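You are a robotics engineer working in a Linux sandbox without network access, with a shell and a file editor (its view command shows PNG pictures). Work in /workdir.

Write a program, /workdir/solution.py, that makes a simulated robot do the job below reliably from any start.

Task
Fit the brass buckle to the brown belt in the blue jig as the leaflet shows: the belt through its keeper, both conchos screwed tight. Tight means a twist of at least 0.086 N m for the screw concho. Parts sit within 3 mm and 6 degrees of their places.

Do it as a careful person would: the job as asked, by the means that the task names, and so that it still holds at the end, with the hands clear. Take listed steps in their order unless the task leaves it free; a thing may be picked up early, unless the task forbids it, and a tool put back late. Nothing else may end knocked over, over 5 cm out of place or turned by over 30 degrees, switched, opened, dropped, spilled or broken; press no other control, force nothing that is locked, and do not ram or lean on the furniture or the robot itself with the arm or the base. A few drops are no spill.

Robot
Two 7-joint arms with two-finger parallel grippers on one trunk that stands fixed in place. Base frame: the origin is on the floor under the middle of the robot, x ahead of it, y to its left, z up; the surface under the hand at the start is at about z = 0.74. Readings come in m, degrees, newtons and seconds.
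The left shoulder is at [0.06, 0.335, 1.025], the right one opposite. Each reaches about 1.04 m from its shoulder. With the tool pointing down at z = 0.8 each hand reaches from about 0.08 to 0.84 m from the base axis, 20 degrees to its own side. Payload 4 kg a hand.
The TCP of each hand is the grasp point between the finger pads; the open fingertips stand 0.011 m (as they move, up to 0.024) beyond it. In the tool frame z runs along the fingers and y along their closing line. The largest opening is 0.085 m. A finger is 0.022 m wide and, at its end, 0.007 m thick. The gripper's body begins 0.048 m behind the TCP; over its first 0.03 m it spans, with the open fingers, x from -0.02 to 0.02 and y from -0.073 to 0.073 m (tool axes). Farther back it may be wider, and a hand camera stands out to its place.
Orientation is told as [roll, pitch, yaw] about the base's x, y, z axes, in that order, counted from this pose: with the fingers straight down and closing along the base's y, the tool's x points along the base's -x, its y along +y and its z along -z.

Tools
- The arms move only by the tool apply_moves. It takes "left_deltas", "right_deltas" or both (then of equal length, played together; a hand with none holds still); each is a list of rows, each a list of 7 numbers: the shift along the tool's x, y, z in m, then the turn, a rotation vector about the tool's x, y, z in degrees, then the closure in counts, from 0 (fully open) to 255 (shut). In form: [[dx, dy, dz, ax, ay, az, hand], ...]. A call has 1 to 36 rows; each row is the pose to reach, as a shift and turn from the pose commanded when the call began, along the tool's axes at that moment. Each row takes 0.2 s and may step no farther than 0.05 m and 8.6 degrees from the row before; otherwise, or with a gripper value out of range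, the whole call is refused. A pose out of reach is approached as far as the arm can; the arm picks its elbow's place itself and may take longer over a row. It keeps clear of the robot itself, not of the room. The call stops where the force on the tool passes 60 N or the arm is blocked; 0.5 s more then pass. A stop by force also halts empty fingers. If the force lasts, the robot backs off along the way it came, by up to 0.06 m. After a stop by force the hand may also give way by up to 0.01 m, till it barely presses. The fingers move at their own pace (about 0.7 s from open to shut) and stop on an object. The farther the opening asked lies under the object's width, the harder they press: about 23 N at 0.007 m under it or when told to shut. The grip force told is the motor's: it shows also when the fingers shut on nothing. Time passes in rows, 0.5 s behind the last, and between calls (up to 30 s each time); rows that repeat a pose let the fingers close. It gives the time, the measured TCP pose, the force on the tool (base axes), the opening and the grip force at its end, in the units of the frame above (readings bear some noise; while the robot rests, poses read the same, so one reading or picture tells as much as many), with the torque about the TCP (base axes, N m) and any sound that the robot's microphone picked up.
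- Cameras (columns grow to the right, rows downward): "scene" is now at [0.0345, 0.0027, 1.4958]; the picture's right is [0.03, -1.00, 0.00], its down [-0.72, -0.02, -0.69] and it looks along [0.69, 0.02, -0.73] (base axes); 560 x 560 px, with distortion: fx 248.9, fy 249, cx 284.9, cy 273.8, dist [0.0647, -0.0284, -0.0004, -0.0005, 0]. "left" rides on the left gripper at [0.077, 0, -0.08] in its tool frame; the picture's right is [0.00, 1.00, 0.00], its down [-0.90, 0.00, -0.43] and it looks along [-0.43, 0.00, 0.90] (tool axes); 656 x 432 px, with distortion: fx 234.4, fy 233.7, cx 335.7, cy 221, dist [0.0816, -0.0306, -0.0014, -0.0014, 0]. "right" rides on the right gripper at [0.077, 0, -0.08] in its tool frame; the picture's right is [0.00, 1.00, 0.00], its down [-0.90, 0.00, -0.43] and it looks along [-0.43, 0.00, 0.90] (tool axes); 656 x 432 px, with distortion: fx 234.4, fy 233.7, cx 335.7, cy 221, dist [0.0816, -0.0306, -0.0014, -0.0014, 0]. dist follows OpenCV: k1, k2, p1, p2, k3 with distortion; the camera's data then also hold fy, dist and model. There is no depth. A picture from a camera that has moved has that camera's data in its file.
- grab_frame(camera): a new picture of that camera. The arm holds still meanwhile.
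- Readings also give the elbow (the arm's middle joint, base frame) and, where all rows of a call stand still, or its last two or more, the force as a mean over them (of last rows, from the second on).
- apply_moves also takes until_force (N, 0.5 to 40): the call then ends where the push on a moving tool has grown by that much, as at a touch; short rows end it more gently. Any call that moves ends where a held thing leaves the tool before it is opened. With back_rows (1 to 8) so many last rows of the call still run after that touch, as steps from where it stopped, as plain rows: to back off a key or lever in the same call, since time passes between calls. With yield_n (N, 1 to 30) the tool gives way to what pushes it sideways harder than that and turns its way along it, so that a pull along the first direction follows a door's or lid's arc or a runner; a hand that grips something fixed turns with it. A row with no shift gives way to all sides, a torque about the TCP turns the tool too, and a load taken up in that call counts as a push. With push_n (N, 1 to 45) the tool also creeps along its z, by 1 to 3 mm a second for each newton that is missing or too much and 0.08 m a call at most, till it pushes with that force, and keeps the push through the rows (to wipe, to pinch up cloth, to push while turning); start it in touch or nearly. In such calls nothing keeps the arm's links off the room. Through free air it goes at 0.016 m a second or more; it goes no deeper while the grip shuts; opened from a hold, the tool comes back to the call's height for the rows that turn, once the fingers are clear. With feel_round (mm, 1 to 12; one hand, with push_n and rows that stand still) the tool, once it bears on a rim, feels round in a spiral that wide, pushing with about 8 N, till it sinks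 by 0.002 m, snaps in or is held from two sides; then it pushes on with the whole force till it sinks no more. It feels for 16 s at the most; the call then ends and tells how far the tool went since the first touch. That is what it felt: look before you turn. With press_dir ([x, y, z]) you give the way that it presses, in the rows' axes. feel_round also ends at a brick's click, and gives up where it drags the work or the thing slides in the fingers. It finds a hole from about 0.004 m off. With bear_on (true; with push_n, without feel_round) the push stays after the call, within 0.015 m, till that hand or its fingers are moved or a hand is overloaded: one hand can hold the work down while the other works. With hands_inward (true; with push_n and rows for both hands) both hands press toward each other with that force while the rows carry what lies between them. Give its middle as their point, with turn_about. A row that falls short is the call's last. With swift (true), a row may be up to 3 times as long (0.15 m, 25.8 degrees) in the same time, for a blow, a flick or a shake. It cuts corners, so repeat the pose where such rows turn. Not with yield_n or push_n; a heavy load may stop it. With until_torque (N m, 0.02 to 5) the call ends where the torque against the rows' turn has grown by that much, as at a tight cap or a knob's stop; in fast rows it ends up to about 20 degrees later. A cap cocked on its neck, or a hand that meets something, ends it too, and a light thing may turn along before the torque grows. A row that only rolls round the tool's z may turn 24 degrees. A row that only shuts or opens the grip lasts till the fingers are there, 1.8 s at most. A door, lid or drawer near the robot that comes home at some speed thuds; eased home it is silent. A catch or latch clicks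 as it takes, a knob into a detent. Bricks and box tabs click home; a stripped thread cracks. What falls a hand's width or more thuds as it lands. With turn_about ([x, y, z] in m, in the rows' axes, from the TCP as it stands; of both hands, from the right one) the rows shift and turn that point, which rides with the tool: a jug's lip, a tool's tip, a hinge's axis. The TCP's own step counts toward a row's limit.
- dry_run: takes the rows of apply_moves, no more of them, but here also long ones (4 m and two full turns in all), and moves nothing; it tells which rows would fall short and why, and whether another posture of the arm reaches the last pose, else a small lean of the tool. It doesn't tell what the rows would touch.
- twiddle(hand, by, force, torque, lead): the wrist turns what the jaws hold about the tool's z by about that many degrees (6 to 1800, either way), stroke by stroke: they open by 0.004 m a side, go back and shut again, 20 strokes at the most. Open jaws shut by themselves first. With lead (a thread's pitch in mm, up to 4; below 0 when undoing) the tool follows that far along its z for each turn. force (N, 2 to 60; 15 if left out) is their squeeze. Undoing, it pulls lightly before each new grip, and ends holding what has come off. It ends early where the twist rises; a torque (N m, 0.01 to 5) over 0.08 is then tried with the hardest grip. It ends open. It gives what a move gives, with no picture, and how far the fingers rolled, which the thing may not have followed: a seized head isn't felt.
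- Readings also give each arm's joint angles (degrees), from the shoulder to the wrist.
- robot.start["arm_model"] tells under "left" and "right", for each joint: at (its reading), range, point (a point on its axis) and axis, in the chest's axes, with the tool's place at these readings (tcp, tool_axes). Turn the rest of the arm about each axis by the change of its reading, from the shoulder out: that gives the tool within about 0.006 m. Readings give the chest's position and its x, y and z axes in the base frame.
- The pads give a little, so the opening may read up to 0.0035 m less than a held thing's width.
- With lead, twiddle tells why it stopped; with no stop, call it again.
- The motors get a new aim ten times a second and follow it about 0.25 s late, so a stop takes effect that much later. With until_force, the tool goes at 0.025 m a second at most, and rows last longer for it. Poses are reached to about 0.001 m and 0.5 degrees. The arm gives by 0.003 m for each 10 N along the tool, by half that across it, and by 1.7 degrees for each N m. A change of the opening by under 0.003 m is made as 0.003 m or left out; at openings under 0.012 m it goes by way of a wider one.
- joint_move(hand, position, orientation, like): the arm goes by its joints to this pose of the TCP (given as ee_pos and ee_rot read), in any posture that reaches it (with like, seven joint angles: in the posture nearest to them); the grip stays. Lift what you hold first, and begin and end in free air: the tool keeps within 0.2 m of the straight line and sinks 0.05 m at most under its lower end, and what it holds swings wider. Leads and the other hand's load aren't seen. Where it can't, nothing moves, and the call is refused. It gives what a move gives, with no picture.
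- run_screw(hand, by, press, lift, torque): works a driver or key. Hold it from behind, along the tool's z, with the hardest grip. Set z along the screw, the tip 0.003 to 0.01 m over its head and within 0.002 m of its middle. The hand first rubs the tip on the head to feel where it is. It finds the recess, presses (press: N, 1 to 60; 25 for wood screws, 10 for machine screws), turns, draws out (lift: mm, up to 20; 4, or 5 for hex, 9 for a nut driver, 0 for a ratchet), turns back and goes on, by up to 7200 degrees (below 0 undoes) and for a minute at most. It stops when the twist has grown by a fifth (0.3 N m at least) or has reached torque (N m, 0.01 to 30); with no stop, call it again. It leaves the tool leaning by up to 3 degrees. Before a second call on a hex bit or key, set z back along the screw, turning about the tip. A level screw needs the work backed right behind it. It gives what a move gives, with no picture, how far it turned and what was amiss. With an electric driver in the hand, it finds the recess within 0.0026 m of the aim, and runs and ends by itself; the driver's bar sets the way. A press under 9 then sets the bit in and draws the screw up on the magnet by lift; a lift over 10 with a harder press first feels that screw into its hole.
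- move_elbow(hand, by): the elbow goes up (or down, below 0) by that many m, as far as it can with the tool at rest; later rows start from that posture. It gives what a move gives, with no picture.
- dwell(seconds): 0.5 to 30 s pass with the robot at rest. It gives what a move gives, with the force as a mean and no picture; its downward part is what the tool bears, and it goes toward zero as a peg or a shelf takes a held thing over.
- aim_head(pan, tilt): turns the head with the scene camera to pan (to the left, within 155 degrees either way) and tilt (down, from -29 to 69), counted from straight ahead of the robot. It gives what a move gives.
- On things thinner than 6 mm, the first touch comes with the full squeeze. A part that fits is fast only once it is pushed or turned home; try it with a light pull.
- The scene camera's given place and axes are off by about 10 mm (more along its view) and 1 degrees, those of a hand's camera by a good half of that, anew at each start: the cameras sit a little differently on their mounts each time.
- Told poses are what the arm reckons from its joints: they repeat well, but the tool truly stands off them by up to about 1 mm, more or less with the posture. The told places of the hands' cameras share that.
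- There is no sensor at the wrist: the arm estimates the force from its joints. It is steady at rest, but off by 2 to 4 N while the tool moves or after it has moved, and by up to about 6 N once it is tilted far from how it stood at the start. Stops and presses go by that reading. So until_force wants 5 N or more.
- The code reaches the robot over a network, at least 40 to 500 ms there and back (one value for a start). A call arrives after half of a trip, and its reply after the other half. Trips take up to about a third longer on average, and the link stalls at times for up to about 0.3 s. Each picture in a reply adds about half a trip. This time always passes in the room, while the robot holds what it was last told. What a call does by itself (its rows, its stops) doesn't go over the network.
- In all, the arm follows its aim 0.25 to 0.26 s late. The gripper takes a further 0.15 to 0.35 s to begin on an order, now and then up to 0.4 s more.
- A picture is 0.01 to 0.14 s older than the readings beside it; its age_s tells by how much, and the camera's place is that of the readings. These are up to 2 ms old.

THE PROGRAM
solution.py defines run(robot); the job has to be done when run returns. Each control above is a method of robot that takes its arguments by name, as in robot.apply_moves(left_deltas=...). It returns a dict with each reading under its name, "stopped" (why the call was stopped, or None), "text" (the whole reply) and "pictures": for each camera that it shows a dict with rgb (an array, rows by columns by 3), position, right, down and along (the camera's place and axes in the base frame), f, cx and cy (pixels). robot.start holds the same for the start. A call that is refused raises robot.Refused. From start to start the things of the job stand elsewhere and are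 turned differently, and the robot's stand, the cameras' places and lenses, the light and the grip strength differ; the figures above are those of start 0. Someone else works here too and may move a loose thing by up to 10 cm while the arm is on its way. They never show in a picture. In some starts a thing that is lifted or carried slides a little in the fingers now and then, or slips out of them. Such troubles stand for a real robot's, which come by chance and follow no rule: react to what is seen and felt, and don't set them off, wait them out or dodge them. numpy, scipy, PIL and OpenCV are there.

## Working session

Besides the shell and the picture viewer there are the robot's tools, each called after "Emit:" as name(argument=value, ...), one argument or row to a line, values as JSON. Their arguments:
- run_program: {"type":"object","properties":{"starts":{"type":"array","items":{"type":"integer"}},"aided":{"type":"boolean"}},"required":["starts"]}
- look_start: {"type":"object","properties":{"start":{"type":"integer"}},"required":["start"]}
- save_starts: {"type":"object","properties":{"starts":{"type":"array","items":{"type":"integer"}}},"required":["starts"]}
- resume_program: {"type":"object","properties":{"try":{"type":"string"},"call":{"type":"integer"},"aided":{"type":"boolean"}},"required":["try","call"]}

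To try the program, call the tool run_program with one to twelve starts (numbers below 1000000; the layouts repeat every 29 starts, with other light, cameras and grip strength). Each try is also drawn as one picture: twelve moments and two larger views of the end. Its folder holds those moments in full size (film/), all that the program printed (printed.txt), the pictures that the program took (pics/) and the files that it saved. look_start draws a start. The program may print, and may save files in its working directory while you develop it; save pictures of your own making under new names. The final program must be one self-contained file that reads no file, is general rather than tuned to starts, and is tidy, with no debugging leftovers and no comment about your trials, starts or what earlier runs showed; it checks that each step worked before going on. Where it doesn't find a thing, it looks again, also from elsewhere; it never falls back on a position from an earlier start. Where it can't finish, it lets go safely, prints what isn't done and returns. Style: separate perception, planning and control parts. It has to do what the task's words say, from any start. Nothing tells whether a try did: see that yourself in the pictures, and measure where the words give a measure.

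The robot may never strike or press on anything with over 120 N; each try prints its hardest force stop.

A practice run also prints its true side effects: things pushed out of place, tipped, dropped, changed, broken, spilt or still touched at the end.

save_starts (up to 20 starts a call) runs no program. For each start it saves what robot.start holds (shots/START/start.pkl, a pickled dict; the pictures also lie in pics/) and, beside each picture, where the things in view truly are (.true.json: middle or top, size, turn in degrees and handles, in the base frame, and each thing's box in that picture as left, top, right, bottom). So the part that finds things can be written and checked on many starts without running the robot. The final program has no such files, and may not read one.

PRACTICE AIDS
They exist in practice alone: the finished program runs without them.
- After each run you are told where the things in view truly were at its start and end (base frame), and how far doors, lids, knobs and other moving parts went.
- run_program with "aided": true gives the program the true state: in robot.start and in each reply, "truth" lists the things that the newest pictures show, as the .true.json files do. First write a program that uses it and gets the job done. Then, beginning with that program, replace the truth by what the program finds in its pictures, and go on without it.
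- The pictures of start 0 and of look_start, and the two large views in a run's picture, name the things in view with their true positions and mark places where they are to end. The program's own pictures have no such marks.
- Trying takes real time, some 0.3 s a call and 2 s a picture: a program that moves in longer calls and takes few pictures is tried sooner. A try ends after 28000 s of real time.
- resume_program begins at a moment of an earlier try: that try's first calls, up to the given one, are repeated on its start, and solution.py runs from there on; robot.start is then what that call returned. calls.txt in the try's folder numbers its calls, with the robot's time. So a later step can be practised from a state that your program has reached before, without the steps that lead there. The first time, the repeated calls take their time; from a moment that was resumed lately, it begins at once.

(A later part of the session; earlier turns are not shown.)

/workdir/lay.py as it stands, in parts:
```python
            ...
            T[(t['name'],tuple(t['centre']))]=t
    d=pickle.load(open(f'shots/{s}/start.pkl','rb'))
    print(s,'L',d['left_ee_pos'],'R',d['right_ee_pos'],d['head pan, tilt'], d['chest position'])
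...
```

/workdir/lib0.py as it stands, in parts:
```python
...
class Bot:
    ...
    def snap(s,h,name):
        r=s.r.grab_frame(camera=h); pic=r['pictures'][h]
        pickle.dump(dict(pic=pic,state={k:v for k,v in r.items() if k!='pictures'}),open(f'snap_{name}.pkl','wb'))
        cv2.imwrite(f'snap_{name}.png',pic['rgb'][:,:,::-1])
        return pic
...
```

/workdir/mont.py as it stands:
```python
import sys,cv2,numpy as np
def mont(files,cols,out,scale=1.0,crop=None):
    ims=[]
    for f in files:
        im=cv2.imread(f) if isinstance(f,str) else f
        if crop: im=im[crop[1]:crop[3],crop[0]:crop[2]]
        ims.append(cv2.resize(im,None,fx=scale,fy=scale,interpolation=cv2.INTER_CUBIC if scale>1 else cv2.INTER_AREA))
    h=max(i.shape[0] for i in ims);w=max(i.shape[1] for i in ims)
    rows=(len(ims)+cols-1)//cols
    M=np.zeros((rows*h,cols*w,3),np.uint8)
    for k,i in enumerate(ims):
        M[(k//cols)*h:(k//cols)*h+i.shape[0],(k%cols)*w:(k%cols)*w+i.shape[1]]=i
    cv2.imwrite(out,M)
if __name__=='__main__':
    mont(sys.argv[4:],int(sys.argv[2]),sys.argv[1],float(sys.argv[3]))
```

```bash
cd /workdir; head -60 runs/004_start0/printed.txt | cut -c1-150; python3 mont.py v/m.png 2 1.35 runs/004_start0/snap_j{04,05,07,08,15,23}.png
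```

```text
left go [0.45 0.45 1.05] [-0.1  0.   0.1] -> [0.4505 0.449  1.0507] [0.0, -0.1, 0.1] F [0.8, 0.2, -0.7] open 0.0852 t 3.1
right go [ 0.705 -0.03   0.85 ] [0. 0. 0.] -> [ 0.7054 -0.0294  0.8505] [0.0, 0.0, 0.0] F [0.8, -0.3, 0.8] open 0.0852 t 5.8
[20.5, 73.1, -33.6, 18.7, 32.0, 91.2, 149.3] [330.0, -20.0]
right go [0.725 0.03  0.8  ] [0. 0. 0.] -> [ 0.7116 -0.0039  0.8267] [0.1, -0.4, 0.1] F [0.5, 0.5, 0.8] open 0.0852 t 7.3
[26.0, 80.8, -32.4, 2.8, 32.3, 96.4, 152.6] [320.0, -20.0]
right go [ 0.725 -0.07   0.8  ] [0. 0. 0.] -> [ 0.7248 -0.07    0.8006] [0.1, 0.0, -0.2] F [0.4, 0.7, 1.1] open 0.0852 t 8.7
[15.9, 75.2, -32.8, 23.6, 31.6, 84.7, 151.4] [330.0, -20.0]
right go [ 0.765 -0.03   0.805] [0. 0. 0.] -> [ 0.738  -0.0566  0.8021] [0.2, -0.2, -0.2] F [0.3, -0.3, 1.0] open 0.0852 t 10.2
[21.7, 83.3, -31.9, 1.1, 31.7, 95.5, 157.5] [330.0, -20.0]
right go [ 0.725 -0.03   0.8  ] [ 0. 25.  0.] -> [ 0.7372 -0.0569  0.8015] [0.1, 0.0, -0.2] F [0.9, 0.3, 0.5] open 0.0852 t 11.2
[21.4, 82.9, -31.9, 2.4, 31.6, 95.0, 157.1] [330.0, -10.0]
right go [0.725 0.04  0.8  ] [ 0. 25.  0.] -> [ 0.7362 -0.0554  0.802 ] [0.2, -0.1, -0.2] F [1.5, 0.8, -0.3] open 0.0852 t 12.5
[20.7, 81.5, -32.0, 6.1, 31.5, 93.1, 155.8] [330.0, -10.0]
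right go [ 0.725 -0.1    0.8  ] [ 0. 25.  0.] -> [ 0.7351 -0.0562  0.802 ] [0.2, 0.3, -0.1] F [0.9, -0.8, 1.2] open 0.0852 t 13.5
[21.4, 82.9, -32.2, 2.4, 31.7, 95.3, 157.1] [330.0, -10.0]
right go [ 0.725 -0.23   0.8  ] [ 0. 25.  0.] -> [ 0.7328 -0.0685  0.8016] [0.7, 1.9, -0.1] F [0.4, 0.1, 0.8] open 0.0852 t 14.6
[20.3, 83.2, -32.6, 1.8, 31.2, 96.8, 158.4] [330.0, -10.0]
right go [ 0.725 -0.23   0.82 ] [ 0. 45.  0.] -> [ 0.731  -0.0711  0.8012] [0.5, 2.2, -0.1] F [1.3, 0.3, 0.8] open 0.0852 t 15.8
[19.9, 82.7, -31.6, 3.2, 30.2, 96.5, 158.2] [330.0, -10.0]
right go [ 0.735 -0.03   0.82 ] [ 0. 45.  0.] -> [ 0.7308 -0.0711  0.8021] [0.5, 2.1, -0.1] F [0.6, 0.7, 1.0] open 0.0852 t 17.1
[19.2, 81.6, -31.8, 6.0, 30.1, 95.1, 157.4] [330.0, -10.0]
right go [ 0.705 -0.03   0.83 ] [  0. -20.   0.] -> [ 0.7045 -0.0304  0.8299] [0.3, -19.9, 0.1] F [0.3, 0.9, 0.4] open 0.0852 t 19.1
[17.7, 56.8, -25.0, 64.0, 40.4, 50.0, 127.9] [360.0, -50.0]
right go [ 0.705 -0.03   0.84 ] [ 0.  0. 45.] -> [ 0.7051 -0.0299  0.8384] [-1.1, -2.9, 38.0] F [0.2, 1.4, 0.9] open 0.0852 t 22.3
[12.7, 77.1, -74.4, 31.3, 71.5, 90.4, 175.1] [360.0, 0.0]
right go [ 0.705 -0.01   0.84 ] [ 0.  0. 90.] -> [ 0.7053 -0.0296  0.8381] [-1.1, -3.0, 38.9] F [1.0, 0.5, 0.1] open 0.0852 t 23.5
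[12.4, 80.0, -86.4, 31.5, 83.0, 93.8, 175.0] [350.0, 0.0]
right go [0.705 0.01  0.8  ] [ 0.  0. 90.] -> [ 0.7052 -0.0305  0.8376] [-1.1, -3.0, 39.4] F [0.2, 0.1, 1.4] open 0.0852 t 24.6
[12.4, 82.0, -94.5, 31.8, 91.0, 96.4, 175.1] [350.0, 0.0]
right go [0.705 0.08  0.8  ] [ 0.  0. 90.] -> [ 0.7038 -0.0289  0.837 ] [-1.1, -2.9, 39.9] F [0.0, 0.8, 1.4] open 0.0852 t 25.6
[12.6, 82.7, -97.3, 32.0, 93.7, 97.3, 175.3] [350.0, 0.0]
right go [0.705 0.01  0.81 ] [-0. 30. 90.] -> [ 0.7038 -0.0295  0.8374] [-1.2, -2.9, 39.9] F [0.1, 1.2, 1.4] open 0.0852 t 26.6
[12.3, 82.1, -95.0, 32.2, 91.5, 96.5, 175.2] [350.0, 0.0]
right go [0.705 0.07  0.81 ] [-0. 30. 90.] -> [ 0.7036 -0.0303  0.8358] [-1.5, -2.6, 40.0] F [0.7, 1.1, 0.7] open 0.0852 t 27.8
[12.5, 82.2, -94.7, 32.2, 91.6, 96.7, 175.2] [350.0, 0.0]
right go [ 0.705 -0.03   0.83 ] [  0. -20.  90.] -> [ 0.7024 -0.0295  0.8355] [-1.2, -3.0, 41.0] F [1.7, 1.0, 2.0] open 0.0852 t 28.8
[11.9, 82.2, -95.0, 33.2, 91.3, 96.3, 175.7] [350.0, 0.0]
right go [ 0.705 -0.03   0.88 ] [0. 0. 0.] -> [ 0.7047 -0.031   0.8809] [0.0, -0.3, -0.1] F [0.7, 0.1, 1.3] open 0.0852 t 30.8
[19.5, 78.2, -93.2, 14.6, 90.2, 102.0, 145.4] [320.0, -30.0]
right go [ 0.705 -0.03   0.84 ] [  0.   0. -45.] -> [ 0.7057 -0.0304  0.8392] [-0.2, 0.0, -45.2] F [0.8, 0.9, 0.7] open 0.0852 t 32.8
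[17.6, 81.7, -94.2, 19.2, 91.2, 99.4, 97.8] [270.0, -70.0]
right go [ 0.705 -0.05   0.84 ] [  0.   0. -90.] -> [ 0.705  -0.049   0.8401] [0.0, -0.1, -90.1] F [0.6, 0.3, 0.6] open 0.0852 t 34.9
[13.3, 81.7, -94.4, 26.1, 90.3, 99.4, 50.3] [220.0, -120.0]
right go [ 0.705 -0.07   0.8  ] [  0.   0. -90.] -> [ 0.7049 -0.0697  0.7999] [0.0, 0.3, -90.0] F [-0.1, 0.4, 1.7] open 0.0852 t 36.1
[8.2, 85.4, -95.7, 34.3, 91.9, 96.9, 47.3] [220.0, -120.0]
right go [0.705 0.    0.8  ] [  0.   0. -90.] -> [ 7.040e-01 -4.000e-04  8.001e-01] [0.1, -0.2, -89.9] F [0.5, 1.1, 1.0] open 0.0852 t 37.5
[22.0, 84.6, -92.4, 14.2, 91.2, 95.9, 53.8] [230.0, -120.0]
right go [ 0.705 -0.07   0.81 ] [  0.  30. -90.] -> [ 0.7055 -0.0703  0.8102] [-0.1, 30.3, -89.7] F [2.2, 0.8, 0.4] open 0.0852 t 39.4
[-10.4, 94.0, -109.5, 52.3, 82.1, 83.2, 49.6] [230.0, -120.0]
right go [ 0.705 -0.01   0.81 ] [  0.  30. -90.] -> [ 0.7053 -0.0096  0.8091] [-0.4, 29.8, -90.3] F [2.0, 1.6, 1.2] open 0.0852 t 40.6
[-3.4, 93.0, -108.5, 47.8, 83.0, 81.3, 46.9] [220.0, -120.0]
right go [ 0.705 -0.03   0.83 ] [  0.  45. -90.] -> [ 0.7052 -0.0302  0.8306] [0.5, 45.0, -90.0] F [2.9, 1.2, 0.8] open 0.0852 t 42.0
[-12.6, 98.9, -114.4, 55.6, 77.1, 75.2, 51.7] [280.0, -120.0]
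right go [ 0.705 -0.03   0.83 ] [  0. -20. -90.] -> [ 0.7039 -0.0307  0.8302] [0.2, -7.2, -89.7] F [0.2, 0.3, 0.6] open 0.0852 t 44.6
[28.1, 82.2, -88.5, 1.1, 94.9, 101.1, 62.1] [230.0, -110.0]
right go [ 0.705 -0.08   0.86 ] [  0.   0. -60.] -> [ 0.7046 -0.08    0.8595] [0.1, 0.0, -60.0] F [0.7, 0.9, 0.5] open 0.0852 t 46.4
[8.6, 80.3, -95.4, 31.4, 89.5, 101.0, 79.5] [250.0, -90.0]
right go [ 0.705 -0.13   0.88 ] [0. 0. 0.] -> [ 0.7049 -0.1291  0.88  ] [0.0, 0.0, 0.0] F [1.1, 0.9, 1.6] open 0.0852 t 49.0
[2.3, 78.8, -96.8, 37.0, 88.6, 103.0, 139.9] [310.0, -30.0]
right go [ 0.55 -0.1   0.95] [0. 0. 0.] -> [ 0.5512 -0.101   0.9504] [0.0, -0.2, -0.1] F [0.5, -0.8, 0.2] open 0.0852 t 50.9
```

View /workdir/v/m.png

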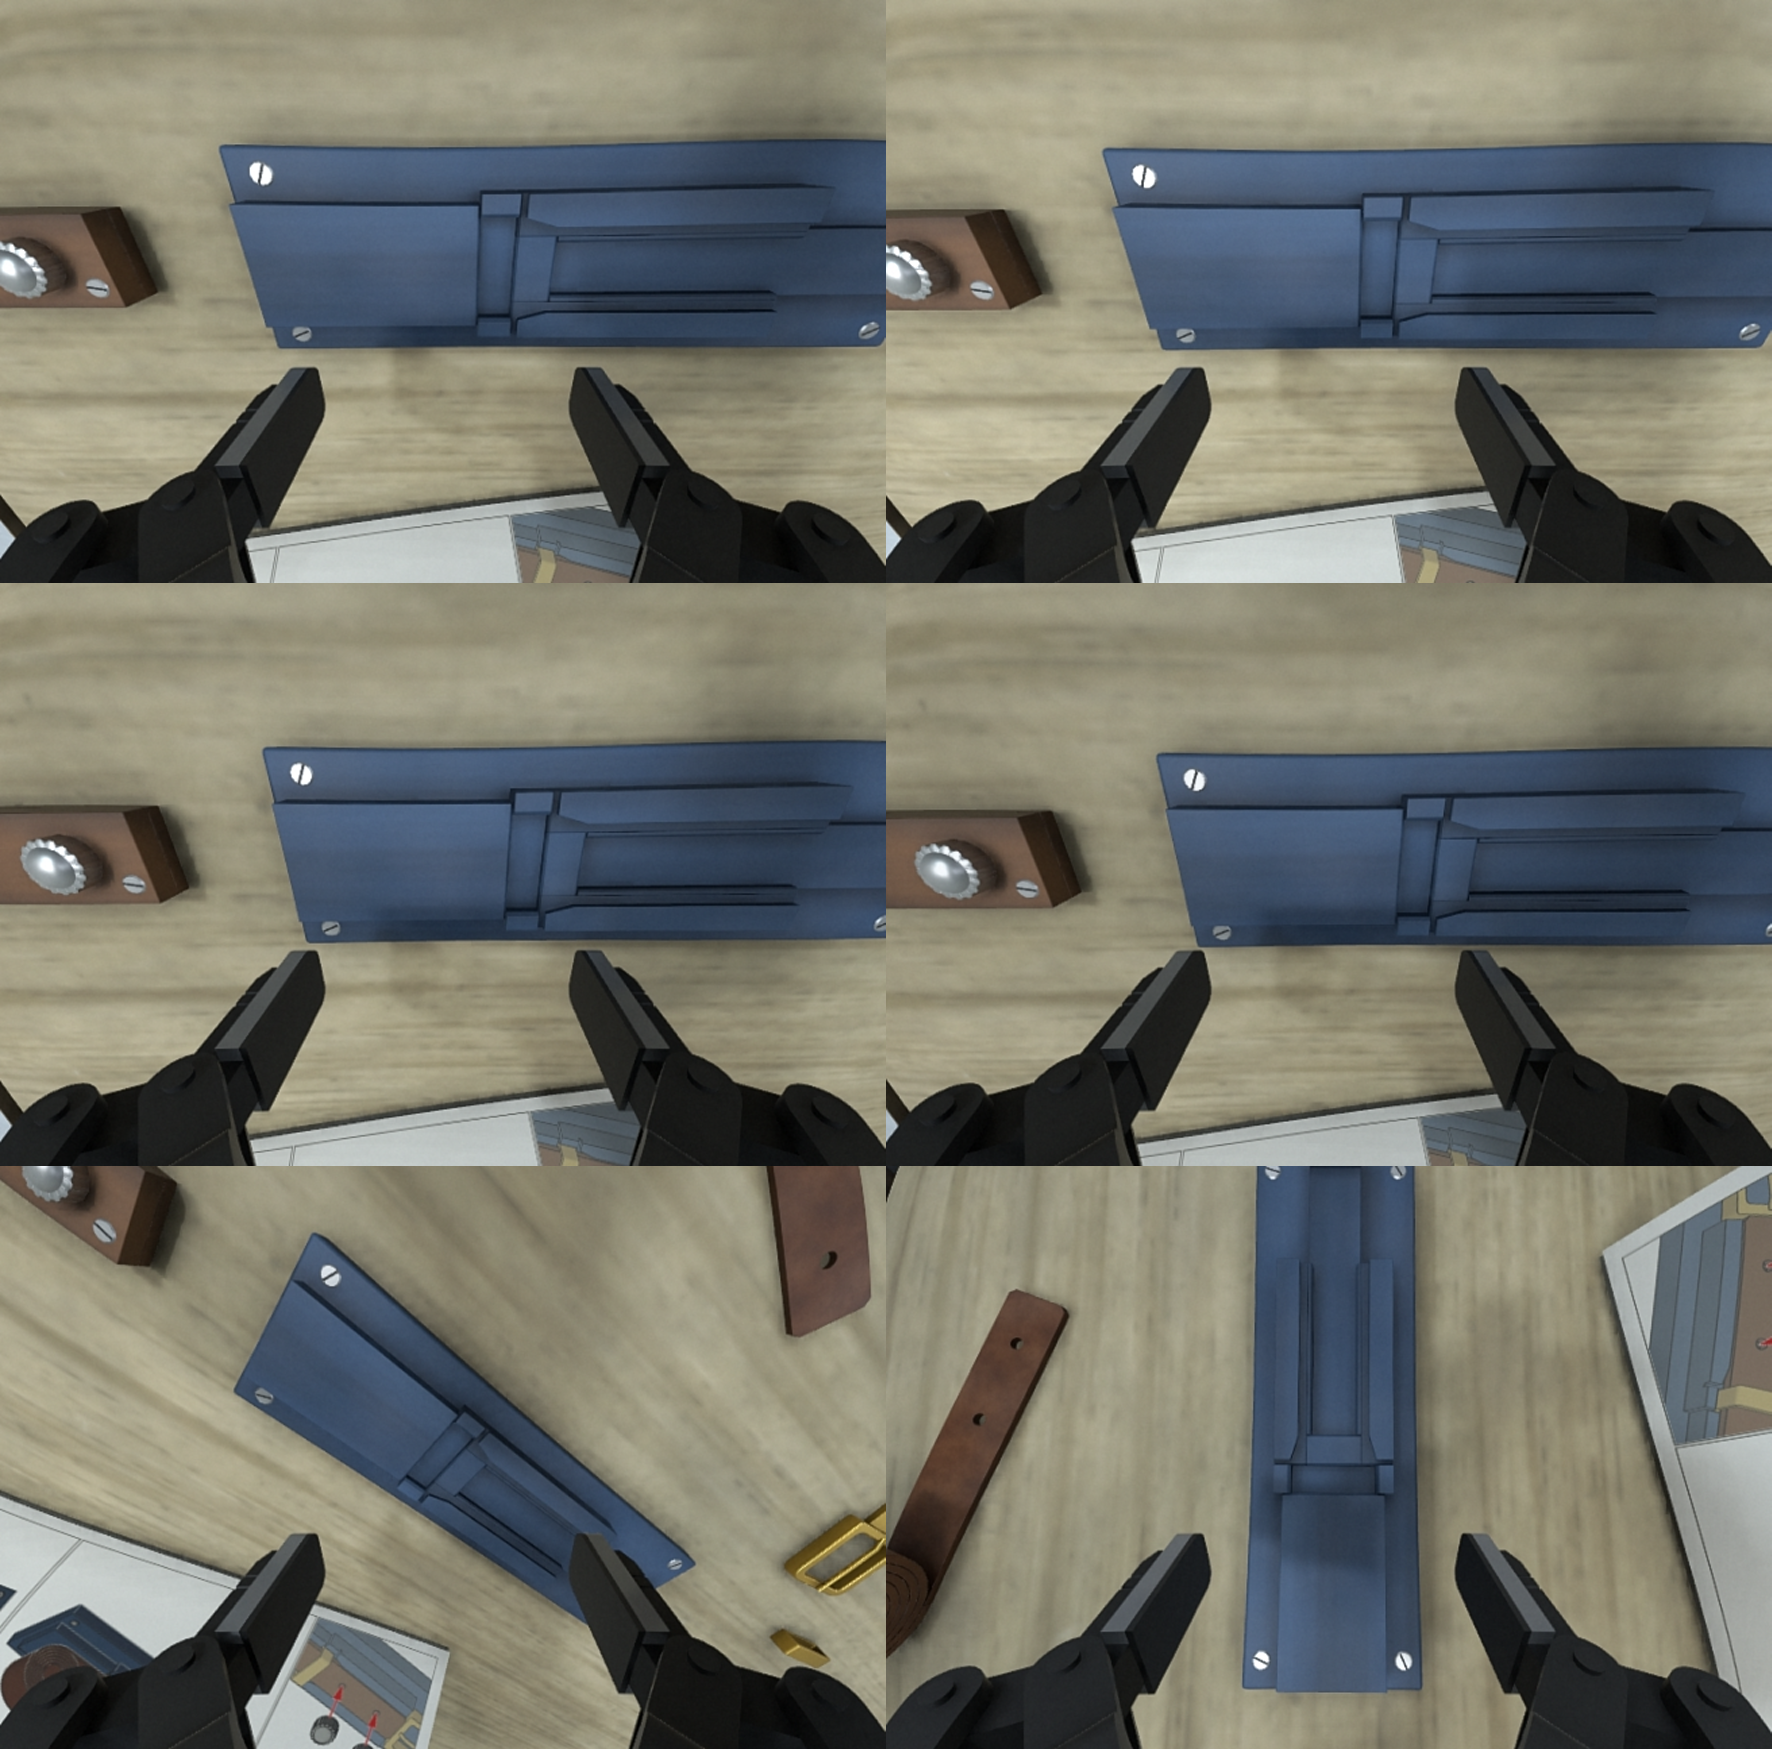

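```bash
cd /workdir; cat > cam.py <<'E'
import numpy as np, cv2, pickle
from scipy.spatial.transform import Rotation as Rot
def campose(pic):
    R=np.stack([pic['right'],pic['down'],pic['along']],1).astype(float)
    U,_,V=np.linalg.svd(R); return U@V,np.array(pic['position'],float)
def proj_cam(pic,Pc):
    k1,k2,p1,p2,k3=pic['dist']
    x=Pc[...,0]/Pc[...,2];y=Pc[...,1]/Pc[...,2];r2=x*x+y*y
    g=1+r2*(k1+r2*(k2+r2*k3))
    xd=x*g+2*p1*x*y+p2*(r2+2*x*x);yd=y*g+p1*(r2+2*y*y)+2*p2*x*y
    ok=(Pc[...,2]>0.01)&(r2<2.6)
    return np.stack([pic['f']*xd+pic['cx'],pic['fy']*yd+pic['cy']],-1),ok
def proj(pic,P,pose=None):
    R,t=pose or campose(pic)
    return proj_cam(pic,(np.asarray(P,float)-t)@R)
def ortho(pic,x0,x1,y0,y1,z,res,pose=None):
    # rows: x decreasing, cols: y decreasing (as the robot sees the table)
    X,Y=np.meshgrid(np.arange(x1,x0,-res),np.arange(y1,y0,-res),indexing='ij')
    uv,ok=proj(pic,np.stack([X,Y,np.full_like(X,z)],-1),pose)
    uv[~ok]=-10
    return cv2.remap(pic['rgb'],uv[...,0].astype('f4'),uv[...,1].astype('f4'),cv2.INTER_CUBIC),X,Y
def ray(pic,uv,pose=None):
    K=np.array([[pic['f'],0,pic['cx']],[0,pic['fy'],pic['cy']],[0,0,1]])
    n=cv2.undistortPointsIter(np.array(uv,float).reshape(-1,1,2),K,np.array(pic['dist']),None,None,(3,100,1e-9)).reshape(-1,2)
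    R,t=pose or campose(pic)
    return t,np.c_[n,np.ones(len(n))]@R.T
def onplane(pic,uv,z,pose=None):
    t,d=ray(pic,uv,pose); return t+d*((z-t[2])/d[:,2])[:,None]
E
cat > t.py <<'E'
from cam import *
import json
from mont import mont
ims=[]
for s in range(20):
    d=pickle.load(open(f'shots/{s}/start.pkl','rb'))
    im,X,Y=ortho(d['pictures']['scene'],0.35,1.0,-0.55,0.65,0.75,0.003)
    im=im[:,:,::-1].copy()
    for x in [0.5,0.7,0.9]:
        r=int((1.0-x)/0.003); im[r,::4]=(0,0,255)
    c=int(0.65/0.003); im[::4,c]=(0,0,255)
    for sy in [0.33,-0.33]:
        cv2.circle(im,(int((0.65-sy)/0.003),int((1.0-0.06)/0.003)),int(0.734/0.003),(0,255,0),1)
    cv2.putText(im,str(s),(5,20),0,0.7,(0,0,255),2)
    ims.append(im)
mont(ims,4,'v/m.png')
E
python3 t.py
```

```text
(no output)
```

View /workdir/v/m.png

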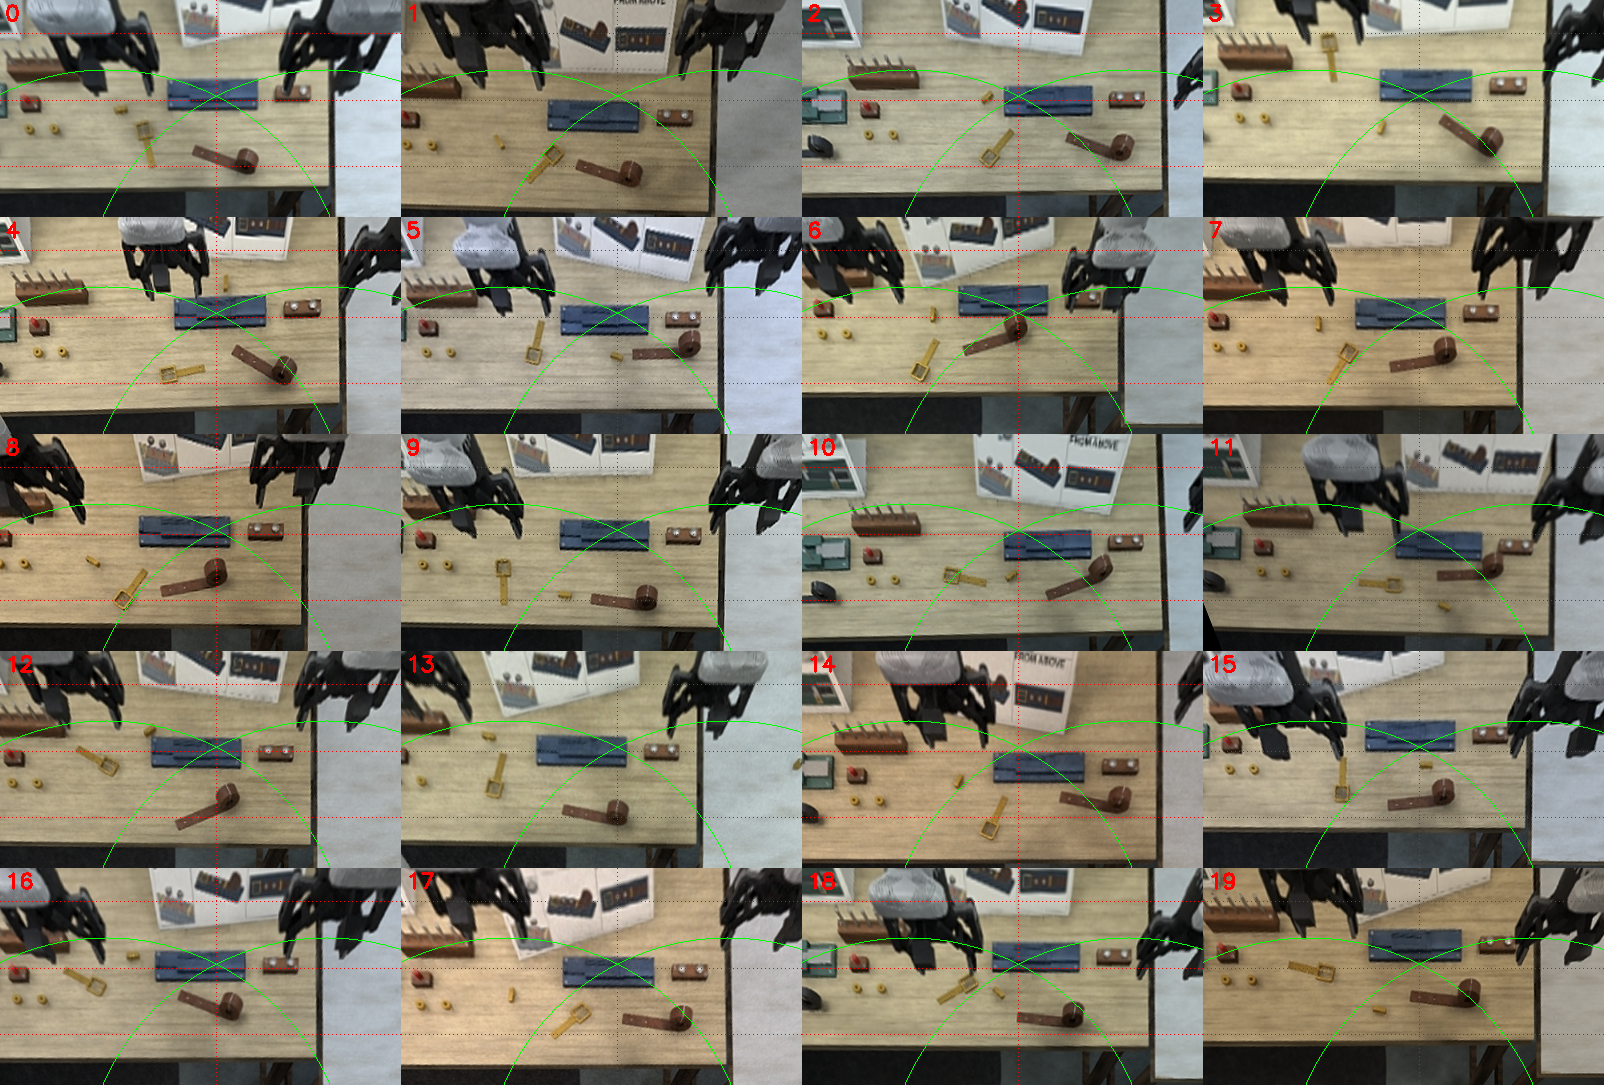

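```bash
cd /workdir; cat > cal0.py <<'E'
from cam import *
import glob
from scipy.optimize import least_squares
files=sorted(glob.glob('runs/004_start0/snap_j*.pkl'))+sorted(glob.glob('runs/003_start0/snap_jig*.pkl'))
pics=[pickle.load(open(f,'rb'))['pic'] for f in files]
S=np.array([[0.675,-0.135,0.756],[0.735,-0.135,0.756],[0.675,0.112,0.756],[0.735,0.112,0.756]])
obs=[]
for i,p in enumerate(pics):
    im=p['rgb'].astype(np.float32)
    blue=((im[...,2]-im[...,0])/(im.sum(2)+10)>0.10).astype(np.uint8)
    n,lab,st,cen=cv2.connectedComponentsWithStats(1-blue)
    uv,ok=proj(p,S)
    for k in range(1,n):
        if 20<st[k,4]<400 and st[k,4]>0.5*st[k,2]*st[k,3] and im[lab==k].mean()>70:
            d=np.linalg.norm(uv-cen[k],axis=1); j=d.argmin()
            if d[j]<30:
                cs,_=cv2.findContours((lab==k).astype(np.uint8),cv2.RETR_EXTERNAL,cv2.CHAIN_APPROX_NONE)
                m=cv2.moments(cv2.convexHull(cs[0])); obs.append((i,j,m['m10']/m['m00'],m['m01']/m['m00']))
print(len(obs))
def cp(p,m):
    R,t=campose(p); return R@Rot.from_rotvec(m[3:]).as_matrix(),t+R@m[:3]
def res(x):
    m=x[:6];s=x[6:].reshape(4,3)
    return np.concatenate([proj(pics[i],s[j],cp(pics[i],m))[0]-[u,v] for i,j,u,v in obs])
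r=least_squares(res,np.r_[np.zeros(6),S.ravel()],loss='soft_l1',f_scale=0.7,x_scale=0.001)
print(r.x[:3]*1000,np.degrees(r.x[3:6]));print(r.x[6:].reshape(4,3).round(4))
e=r.fun.reshape(-1,2);print(np.median(np.abs(e)))
for i in range(len(pics)): print(i,[tuple(e[k].round(1).tolist()) for k,o in enumerate(obs) if o[0]==i])
np.save('m0.npy',r.x)
E
python3 cal0.py
```

```text
88
[2.97315064 1.26336241 5.01385438] [ 0.6496245  -0.18904881 -0.01580824]
[[ 0.6714 -0.1219  0.7542]
 [ 0.7377 -0.1217  0.7544]
 [ 0.6707  0.1253  0.7538]
 [ 0.7374  0.1261  0.753 ]]
0.188131366419384
0 [(0.2, 0.4), (-0.1, 0.4), (0.1, 0.8), (-0.2, 0.3)]
1 [(0.3, -0.0), (-0.1, -0.1), (0.2, -0.0), (0.0, -0.2)]
2 [(-0.0, 0.0), (-0.2, -0.2), (4.4, -1.6)]
3 [(0.2, 0.2), (-1.2, 0.1), (0.2, 0.2)]
4 [(-0.2, -0.1), (-1.0, 0.3), (0.1, 0.2)]
5 [(-0.4, -0.0), (-0.4, 0.3), (-0.3, 0.4)]
6 [(-0.1, -0.0), (-0.7, -0.0), (-0.0, 0.1)]
7 [(0.2, 0.2), (1.7, -0.5), (0.3, 0.2)]
8 [(-0.1, -0.0), (2.7, -1.7), (0.0, -0.3)]
9 [(-0.1, 0.2), (2.3, -0.9), (-0.0, 0.1)]
10 [(0.5, 0.2), (-0.2, -0.0)]
11 [(-0.1, -0.0), (-0.0, -0.0), (-0.2, -0.2)]
12 [(0.6, -0.1), (0.5, -0.0), (0.4, -0.0)]
13 [(-0.1, 0.2), (-0.1, 0.0), (-0.5, 0.1)]
14 [(0.2, -0.4), (0.2, -0.2), (0.4, -0.1)]
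15 [(-0.1, -0.2), (-0.0, -0.1), (-0.2, -0.1)]
16 [(-0.3, 0.1), (-0.1, 0.1), (-0.3, -0.2)]
17 [(-0.2, -0.4), (0.2, -0.2), (0.1, -0.1)]
18 [(-0.2, -0.2), (-0.0, -0.3), (0.1, -0.1), (0.1, 0.2)]
19 [(-0.2, 0.1)]
20 [(-0.1, 0.1), (-0.1, -0.1)]
21 [(-0.3, -0.1), (0.1, -0.2)]
22 [(-0.5, -0.1), (-0.5, -0.1)]
23 [(-0.0, -0.5), (0.4, 0.0), (-0.1, -0.1), (0.3, 0.0)]
24 [(0.2, 0.3), (-0.3, 0.2)]
25 [(0.0, 0.1), (0.4, 0.3)]
26 [(-0.3, -0.4), (-0.2, -0.3)]
27 [(-0.1, 0.1), (-0.4, 0.3)]
28 [(-0.3, 0.3), (0.0, 0.3), (-0.3, 0.6), (0.2, 0.6)]
29 [(-0.1, -0.1), (0.7, 0.0), (0.2, 0.4), (-0.3, -0.0)]
30 [(0.4, 0.6), (-0.2, -0.0)]
```

```bash
cd /workdir; cat > lib0.py <<'E'
import numpy as np, cv2, pickle, json
from scipy.spatial.transform import Rotation as Rot
DOWN=np.diag([-1.,1.,-1.])
def rpy(r,p,y): return Rot.from_euler('xyz',[r,p,y],degrees=True).as_matrix()@DOWN
def to_rpy(R): return Rot.from_matrix(R@DOWN).as_euler('xyz',degrees=True)
def unwrap(h,yaw): return (yaw+20)%360-20 if h=='left' else (yaw-20)%(-360)+20
class Bot:
    def __init__(s,robot):
        s.r=robot; s.last=robot.start; s.grip={'left':0,'right':0}; s.shots=[]
        if 'arm_model' not in s.last or s.last['clock']>0: s.last=robot.dwell(seconds=0.5)
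        for h in s.grip: s.grip[h]=int(np.clip(round((0.085-s.last[h+'_opening'])/0.085*255),0,255))
    def pose(s,h): return np.array(s.last[h+'_ee_pos']),rpy(*s.last[h+'_ee_rot'])
    def go(s,h,p=None,e=None,grip=None,step=0.04,astep=7.5,hold=0,quiet=False,**kw):
        for _ in range(4):
            p0,R0=s.pose(h); e0=np.array(s.last[h+'_ee_rot']); e0[2]=unwrap(h,e0[2])
            p=p0 if p is None else np.array(p,float); e=e0 if e is None else np.array(e,float); e[2]=unwrap(h,e[2])
            n=max(1,int(np.ceil(max(np.linalg.norm(p-p0)/step,np.abs(e-e0).sum()/astep))))
            if grip is not None: s.grip[h]=grip
            m=min(n,36-hold)
            rows=[[*(R0.T@(p-p0)*k/n),*Rot.from_matrix(R0.T@rpy(*(e0+(e-e0)*k/n))).as_rotvec(degrees=True),s.grip[h]] for k in range(1,m+1)]
            rows+= [rows[-1]]*hold
            s.last=s.r.apply_moves(**{h+'_deltas':rows},**kw)
            if s.last['stopped']: print('stopped',s.last['stopped']); break
            if m==n: break
        p1,R1=s.pose(h)
        if not quiet: print(h,'go',p.round(4).tolist(),e.round(1).tolist(),'err',((p1-p)*1000).round(1).tolist(),s.last[h+'_ee_rot'],'F',s.last[h+'_ft_force'],'open',s.last[h+'_opening'],'j',np.round(s.last[h+'_joint angles']).astype(int).tolist(),'t',s.last['clock'])
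        return s.last
    def snap(s,h,name):
        r=s.r.grab_frame(camera=h); pic=r['pictures'][h]
        pickle.dump(dict(pic=pic,hand=h,state={k:v for k,v in r.items() if k!='pictures'}),open(f'snap_{name}.pkl','wb'))
        cv2.imwrite(f'snap_{name}.png',pic['rgb'][:,:,::-1])
        return pic
E
cat > body.py <<'E'
def run(robot):
    b=Bot(robot)
    b.go('right',[0.5,-0.5,1.0],[0,0,0])
    J=np.array([0.655,0.1,0.76]);k=0
    b.go('left',J+[0,0,0.12],[0,0,0])
    for e,off in [([0,0,0],[0,0,.09]),([0,0,0],[0.05,0.04,.04]),([0,-25,0],[0.03,0.0,.04]),([0,-25,0],[0.03,0.08,.04]),([0,-25,0],[0.03,-0.08,.04]),([0,-45,0],[0.04,0.0,.055]),([0,-45,0],[0.04,-0.24,.06]),([0,-10,0],[0.0,-0.23,.04]),
           ([0,0,90],[0,0,.06]),([0,0,90],[0,0.08,.04]),([0,20,90],[0,0.08,.04]),([0,-30,90],[0,0.03,.05]),([0,-30,90],[0,0.14,.05]),([0,0,140],[-0.02,0.03,.07]),([0,20,180],[-0.04,0,.07]),([0,0,225],[-0.02,0,.08]),([0,0,270],[0,0,.05]),([0,-30,270],[0,-0.05,.05]),([0,-30,270],[0,0.06,.05])]:
        b.go('left',J+off,e,hold=2); b.snap('left',f'j{k:02d}'); k+=1
    b.go('left',J+[-0.05,0.1,0.15],[0,0,270])
    K=np.array([0.571,0.377,0.74]);k=0
    for e,off in [([0,0,303],[0,0,.04]),([0,-40,303],[0,0,.06]),([0,0,213],[-0.03,-0.02,.04]),([0,-40,213],[-0.01,-0.01,.06]),([0,-40,123],[0,0,.06]),([0,-20,80],[0,0.02,.05])]:
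        b.go('left',K+off,e,hold=2); b.snap('left',f'k{k:02d}'); k+=1
    K=np.array([0.51,0.246,0.74]);k=0
    for e,off in [([0,0,47],[0.03,0.03,.04]),([0,-40,47],[0.02,0.02,.06]),([0,-30,137],[0,0,.05]),([0,-40,227],[-0.01,-0.01,.06]),([0,0,317],[0.03,-0.03,.05]),([0,-30,317],[0.03,-0.03,.05])]:
        b.go('left',K+off,e,hold=2); b.snap('left',f'u{k:02d}'); k+=1
    b.go('left',[0.5,0.3,0.95],[0,0,317])
    b.go('left',[0.5,0.5,1.0],[0,0,90])
    B=np.array([0.487,0.052,0.74]);k=0
    b.go('right',B+[0,0,0.2],[0,0,0])
    for e,off in [([0,0,-17],[0,0,.12]),([0,-45,-17],[0.03,-0.05,.1]),([0,-40,-17],[0.04,0.06,.06]),([0,0,-17],[0.07,0.04,.04]),([0,0,-107],[0,-0.02,.11]),([0,-30,-107],[0,0.04,.08]),([0,-10,-197],[-0.03,0.0,.11])]:
        b.go('right',B+off,e,hold=2); b.snap('right',f'b{k:02d}'); k+=1
    b.go('right',[0.6,0,0.9],[0,0,-90])
    P=np.array([0.655,0.02,0.83])
    for i in range(3): b.go('right',P,[0,0,-90])
    for ax in range(3):
        for d in [0.0002,0.0002,0.0002,0.0005,0.0005,-0.0002,-0.0002,-0.0005,-0.001]:
            row=[0.]*7; row[ax]=d
            p0=np.array(b.last['right_ee_pos'])
            b.last=robot.apply_moves(right_deltas=[row])
            print(ax,d*1000,((b.last['right_ee_pos']-p0)*1000).round(1),b.last['right_ee_rot'],b.last['right_ft_force'])
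    r=robot.dwell(seconds=2); print(r['right_ee_pos'],b.last['right_ee_pos'])
    print(robot.dry_run(right_deltas=[[0,0.1,0,0,0,0,0],[0,0.3,0,0,0,0,0],[0,-0.3,0,0,0,0,0]]))
E
cat lib0.py body.py > solution.py
```

```text
(no output)
```

Emit:
run_program(
  starts=[1],
  aided=true,
)

```text
start 1: the program ran to its end; ended at 151 s after 115 calls; force stops 0; side effects: none; picture: runs/005_start1/film.png
truly, at the start (base frame, m): brass buckle middle [0.51, 0.246, 0.744], turned 137.0 degrees; belt keeper middle [0.571, 0.377, 0.747], turned 123.0 degrees; drilled belt strap middle [0.487, 0.052, 0.773], turned -107.0 degrees; screw concho middle [0.655, -0.114, 0.758], turned -90.0 degrees; screw concho middle [0.655, -0.166, 0.758], turned -90.0 degrees; brass buckle prong middle [0.543, 0.216, 0.751], turned to -0.0 degrees (shut 0.0, open 75.0)
truly, at the end (base frame, m): brass buckle middle [0.51, 0.246, 0.744], turned 137.0 degrees; belt keeper middle [0.571, 0.377, 0.747], turned 123.0 degrees; drilled belt strap middle [0.487, 0.052, 0.773], turned -107.0 degrees; screw concho middle [0.655, -0.114, 0.758], turned -90.0 degrees; screw concho middle [0.655, -0.166, 0.758], turned -90.0 degrees; buckle leaflet middle [0.885, 0.098, 0.873], turned -89.0 degrees; brass buckle prong middle [0.543, 0.216, 0.751], turned to -0.0 degrees (shut 0.0, open 75.0); thumb nut middle [0.555, 0.575, 0.747], turned -90.0 degrees; thumb nut middle [0.555, 0.65, 0.747], turned -90.0 degrees; stop pin middle [0.63, 0.645, 0.761], turned -90.0 degrees; drive punch middle [0.72, 0.523, 0.782], turned -90.0 degrees; drive punch middle [0.72, 0.559, 0.782], turned -90.0 degrees; drive punch middle [0.72, 0.595, 0.782], turned -90.0 degrees; drive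 punch middle [0.72, 0.631, 0.782], turned -90.0 degrees; drive punch middle [0.72, 0.667, 0.782], turned -90.0 degrees
truly, parts that move: brass buckle prong turns from 0 (shut) to 75 (open) degrees: -0 at the start, -0 to -0 on the way, -0 at the end
1 is at the shoulder); short by 0.059 m and 0.0 degrees; another posture of the arm reaches the last pose)', 'right hand would fall short': 'row 1, 2, 3 (row 1: joint 4 at its end (1 is at the shoulder); short by 0.059 m and 0.0 degrees; another posture of the arm reaches the last pose)', 'truth': [{'name': 'brass buckle', 'centre': [0.51, 0.246, 0.744], 'size': [0.136, 0.046, 0.009], 'yaw': 137.0, 'tilt': 0, 'foot_top_z': [0.74, 0.749]}, {'name': 'belt keeper', 'centre': [0.571, 0.377, 0.747], 'size': [0.012, 0.039, 0.015], 'yaw': 123.0, 'tilt': 0, 'foot_top_z': [0.74, 0.754]}, {'name': 'drilled belt strap', 'centre': [0.487, 0.052, 0.773], 'size': [0.199, 0.032, 0.066], 'yaw': -107.0, 'tilt': 0, 'foot_top_z': [0.74, 0.806]}, {'name': 'screw concho', 'centre': [0.655, -0.114, 0.758], 'size': [0.022, 0.022, 0.018], 'yaw': -90.0, 'tilt': 0, 'foot_top_z': [0.749, 0.767]}, {'name': 'screw concho', 'centre': [0.655, -0.166, 0.758], 'size': [0.022, 0.022, 0.018], 'yaw': -90.0, 'tilt': 0, 'foot_top_z': [0.749, 0.767]}, {'name': 'buckle leaflet', 'centre': [0.885, 0.098, 0.873], 'size': [0.42, 0.193, 0.265], 'yaw': -89.0, 'tilt': 0, 'foot_top_z': [0.74, 1.005]}, {'name': 'brass buckle prong', 'centre': [0.543, 0.216, 0.751], 'moves': 'turns', 'axis': [-0.68, -0.73, 0.0], 'pivot': [0.525, 0.232, 0.747], 'now': -0.0, 'shut_open': [0.0, 75.0]}, {'name': 'thumb nut', 'centre': [0.555, 0.575, 0.747], 'size': [0.026, 0.026, 0.014], 'yaw': -90.0, 'tilt': 0, 'foot_top_z': [0.74, 0.754]}, {'name': 'thumb nut', 'centre': [0.555, 0.65,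 0.747], 'size': [0.026, 0.026, 0.014], 'yaw': -90.0, 'tilt': 0, 'foot_top_z': [0.74, 0.754]}, {'name': 'stop pin', 'centre': [0.63, 0.645, 0.761], 'size': [0.016, 0.016, 0.028], 'yaw': -90.0, 'tilt': 0, 'foot_top_z': [0.747, 0.775]}, {'name': 'drive punch', 'centre': [0.72, 0.523, 0.782], 'size': [0.01, 0.01, 0.072], 'yaw': -90.0, 'tilt': 0, 'foot_top_z': [0.746, 0.818]}, {'name': 'drive punch', 'centre': [0.72, 0.559, 0.782], 'size': [0.01, 0.01, 0.072], 'yaw': -90.0, 'tilt': 0, 'foot_top_z': [0.746, 0.818]}, {'name': 'drive punch', 'centre': [0.72, 0.595, 0.782], 'size': [0.01, 0.01, 0.072], 'yaw': -90.0, 'tilt': 0, 'foot_top_z': [0.746, 0.818]}, {'name': 'drive punch', 'centre': [0.72, 0.631, 0.782], 'size': [0.01, 0.01, 0.072], 'yaw': -90.0, 'tilt': 0, 'foot_top_z': [0.746, 0.818]}, {'name': 'drive punch', 'centre': [0.72, 0.667, 0.782], 'size': [0.01, 0.01, 0.072], 'yaw': -90.0, 'tilt': 0, 'foot_top_z': [0.746, 0.818]}], 'pictures': {}}
```

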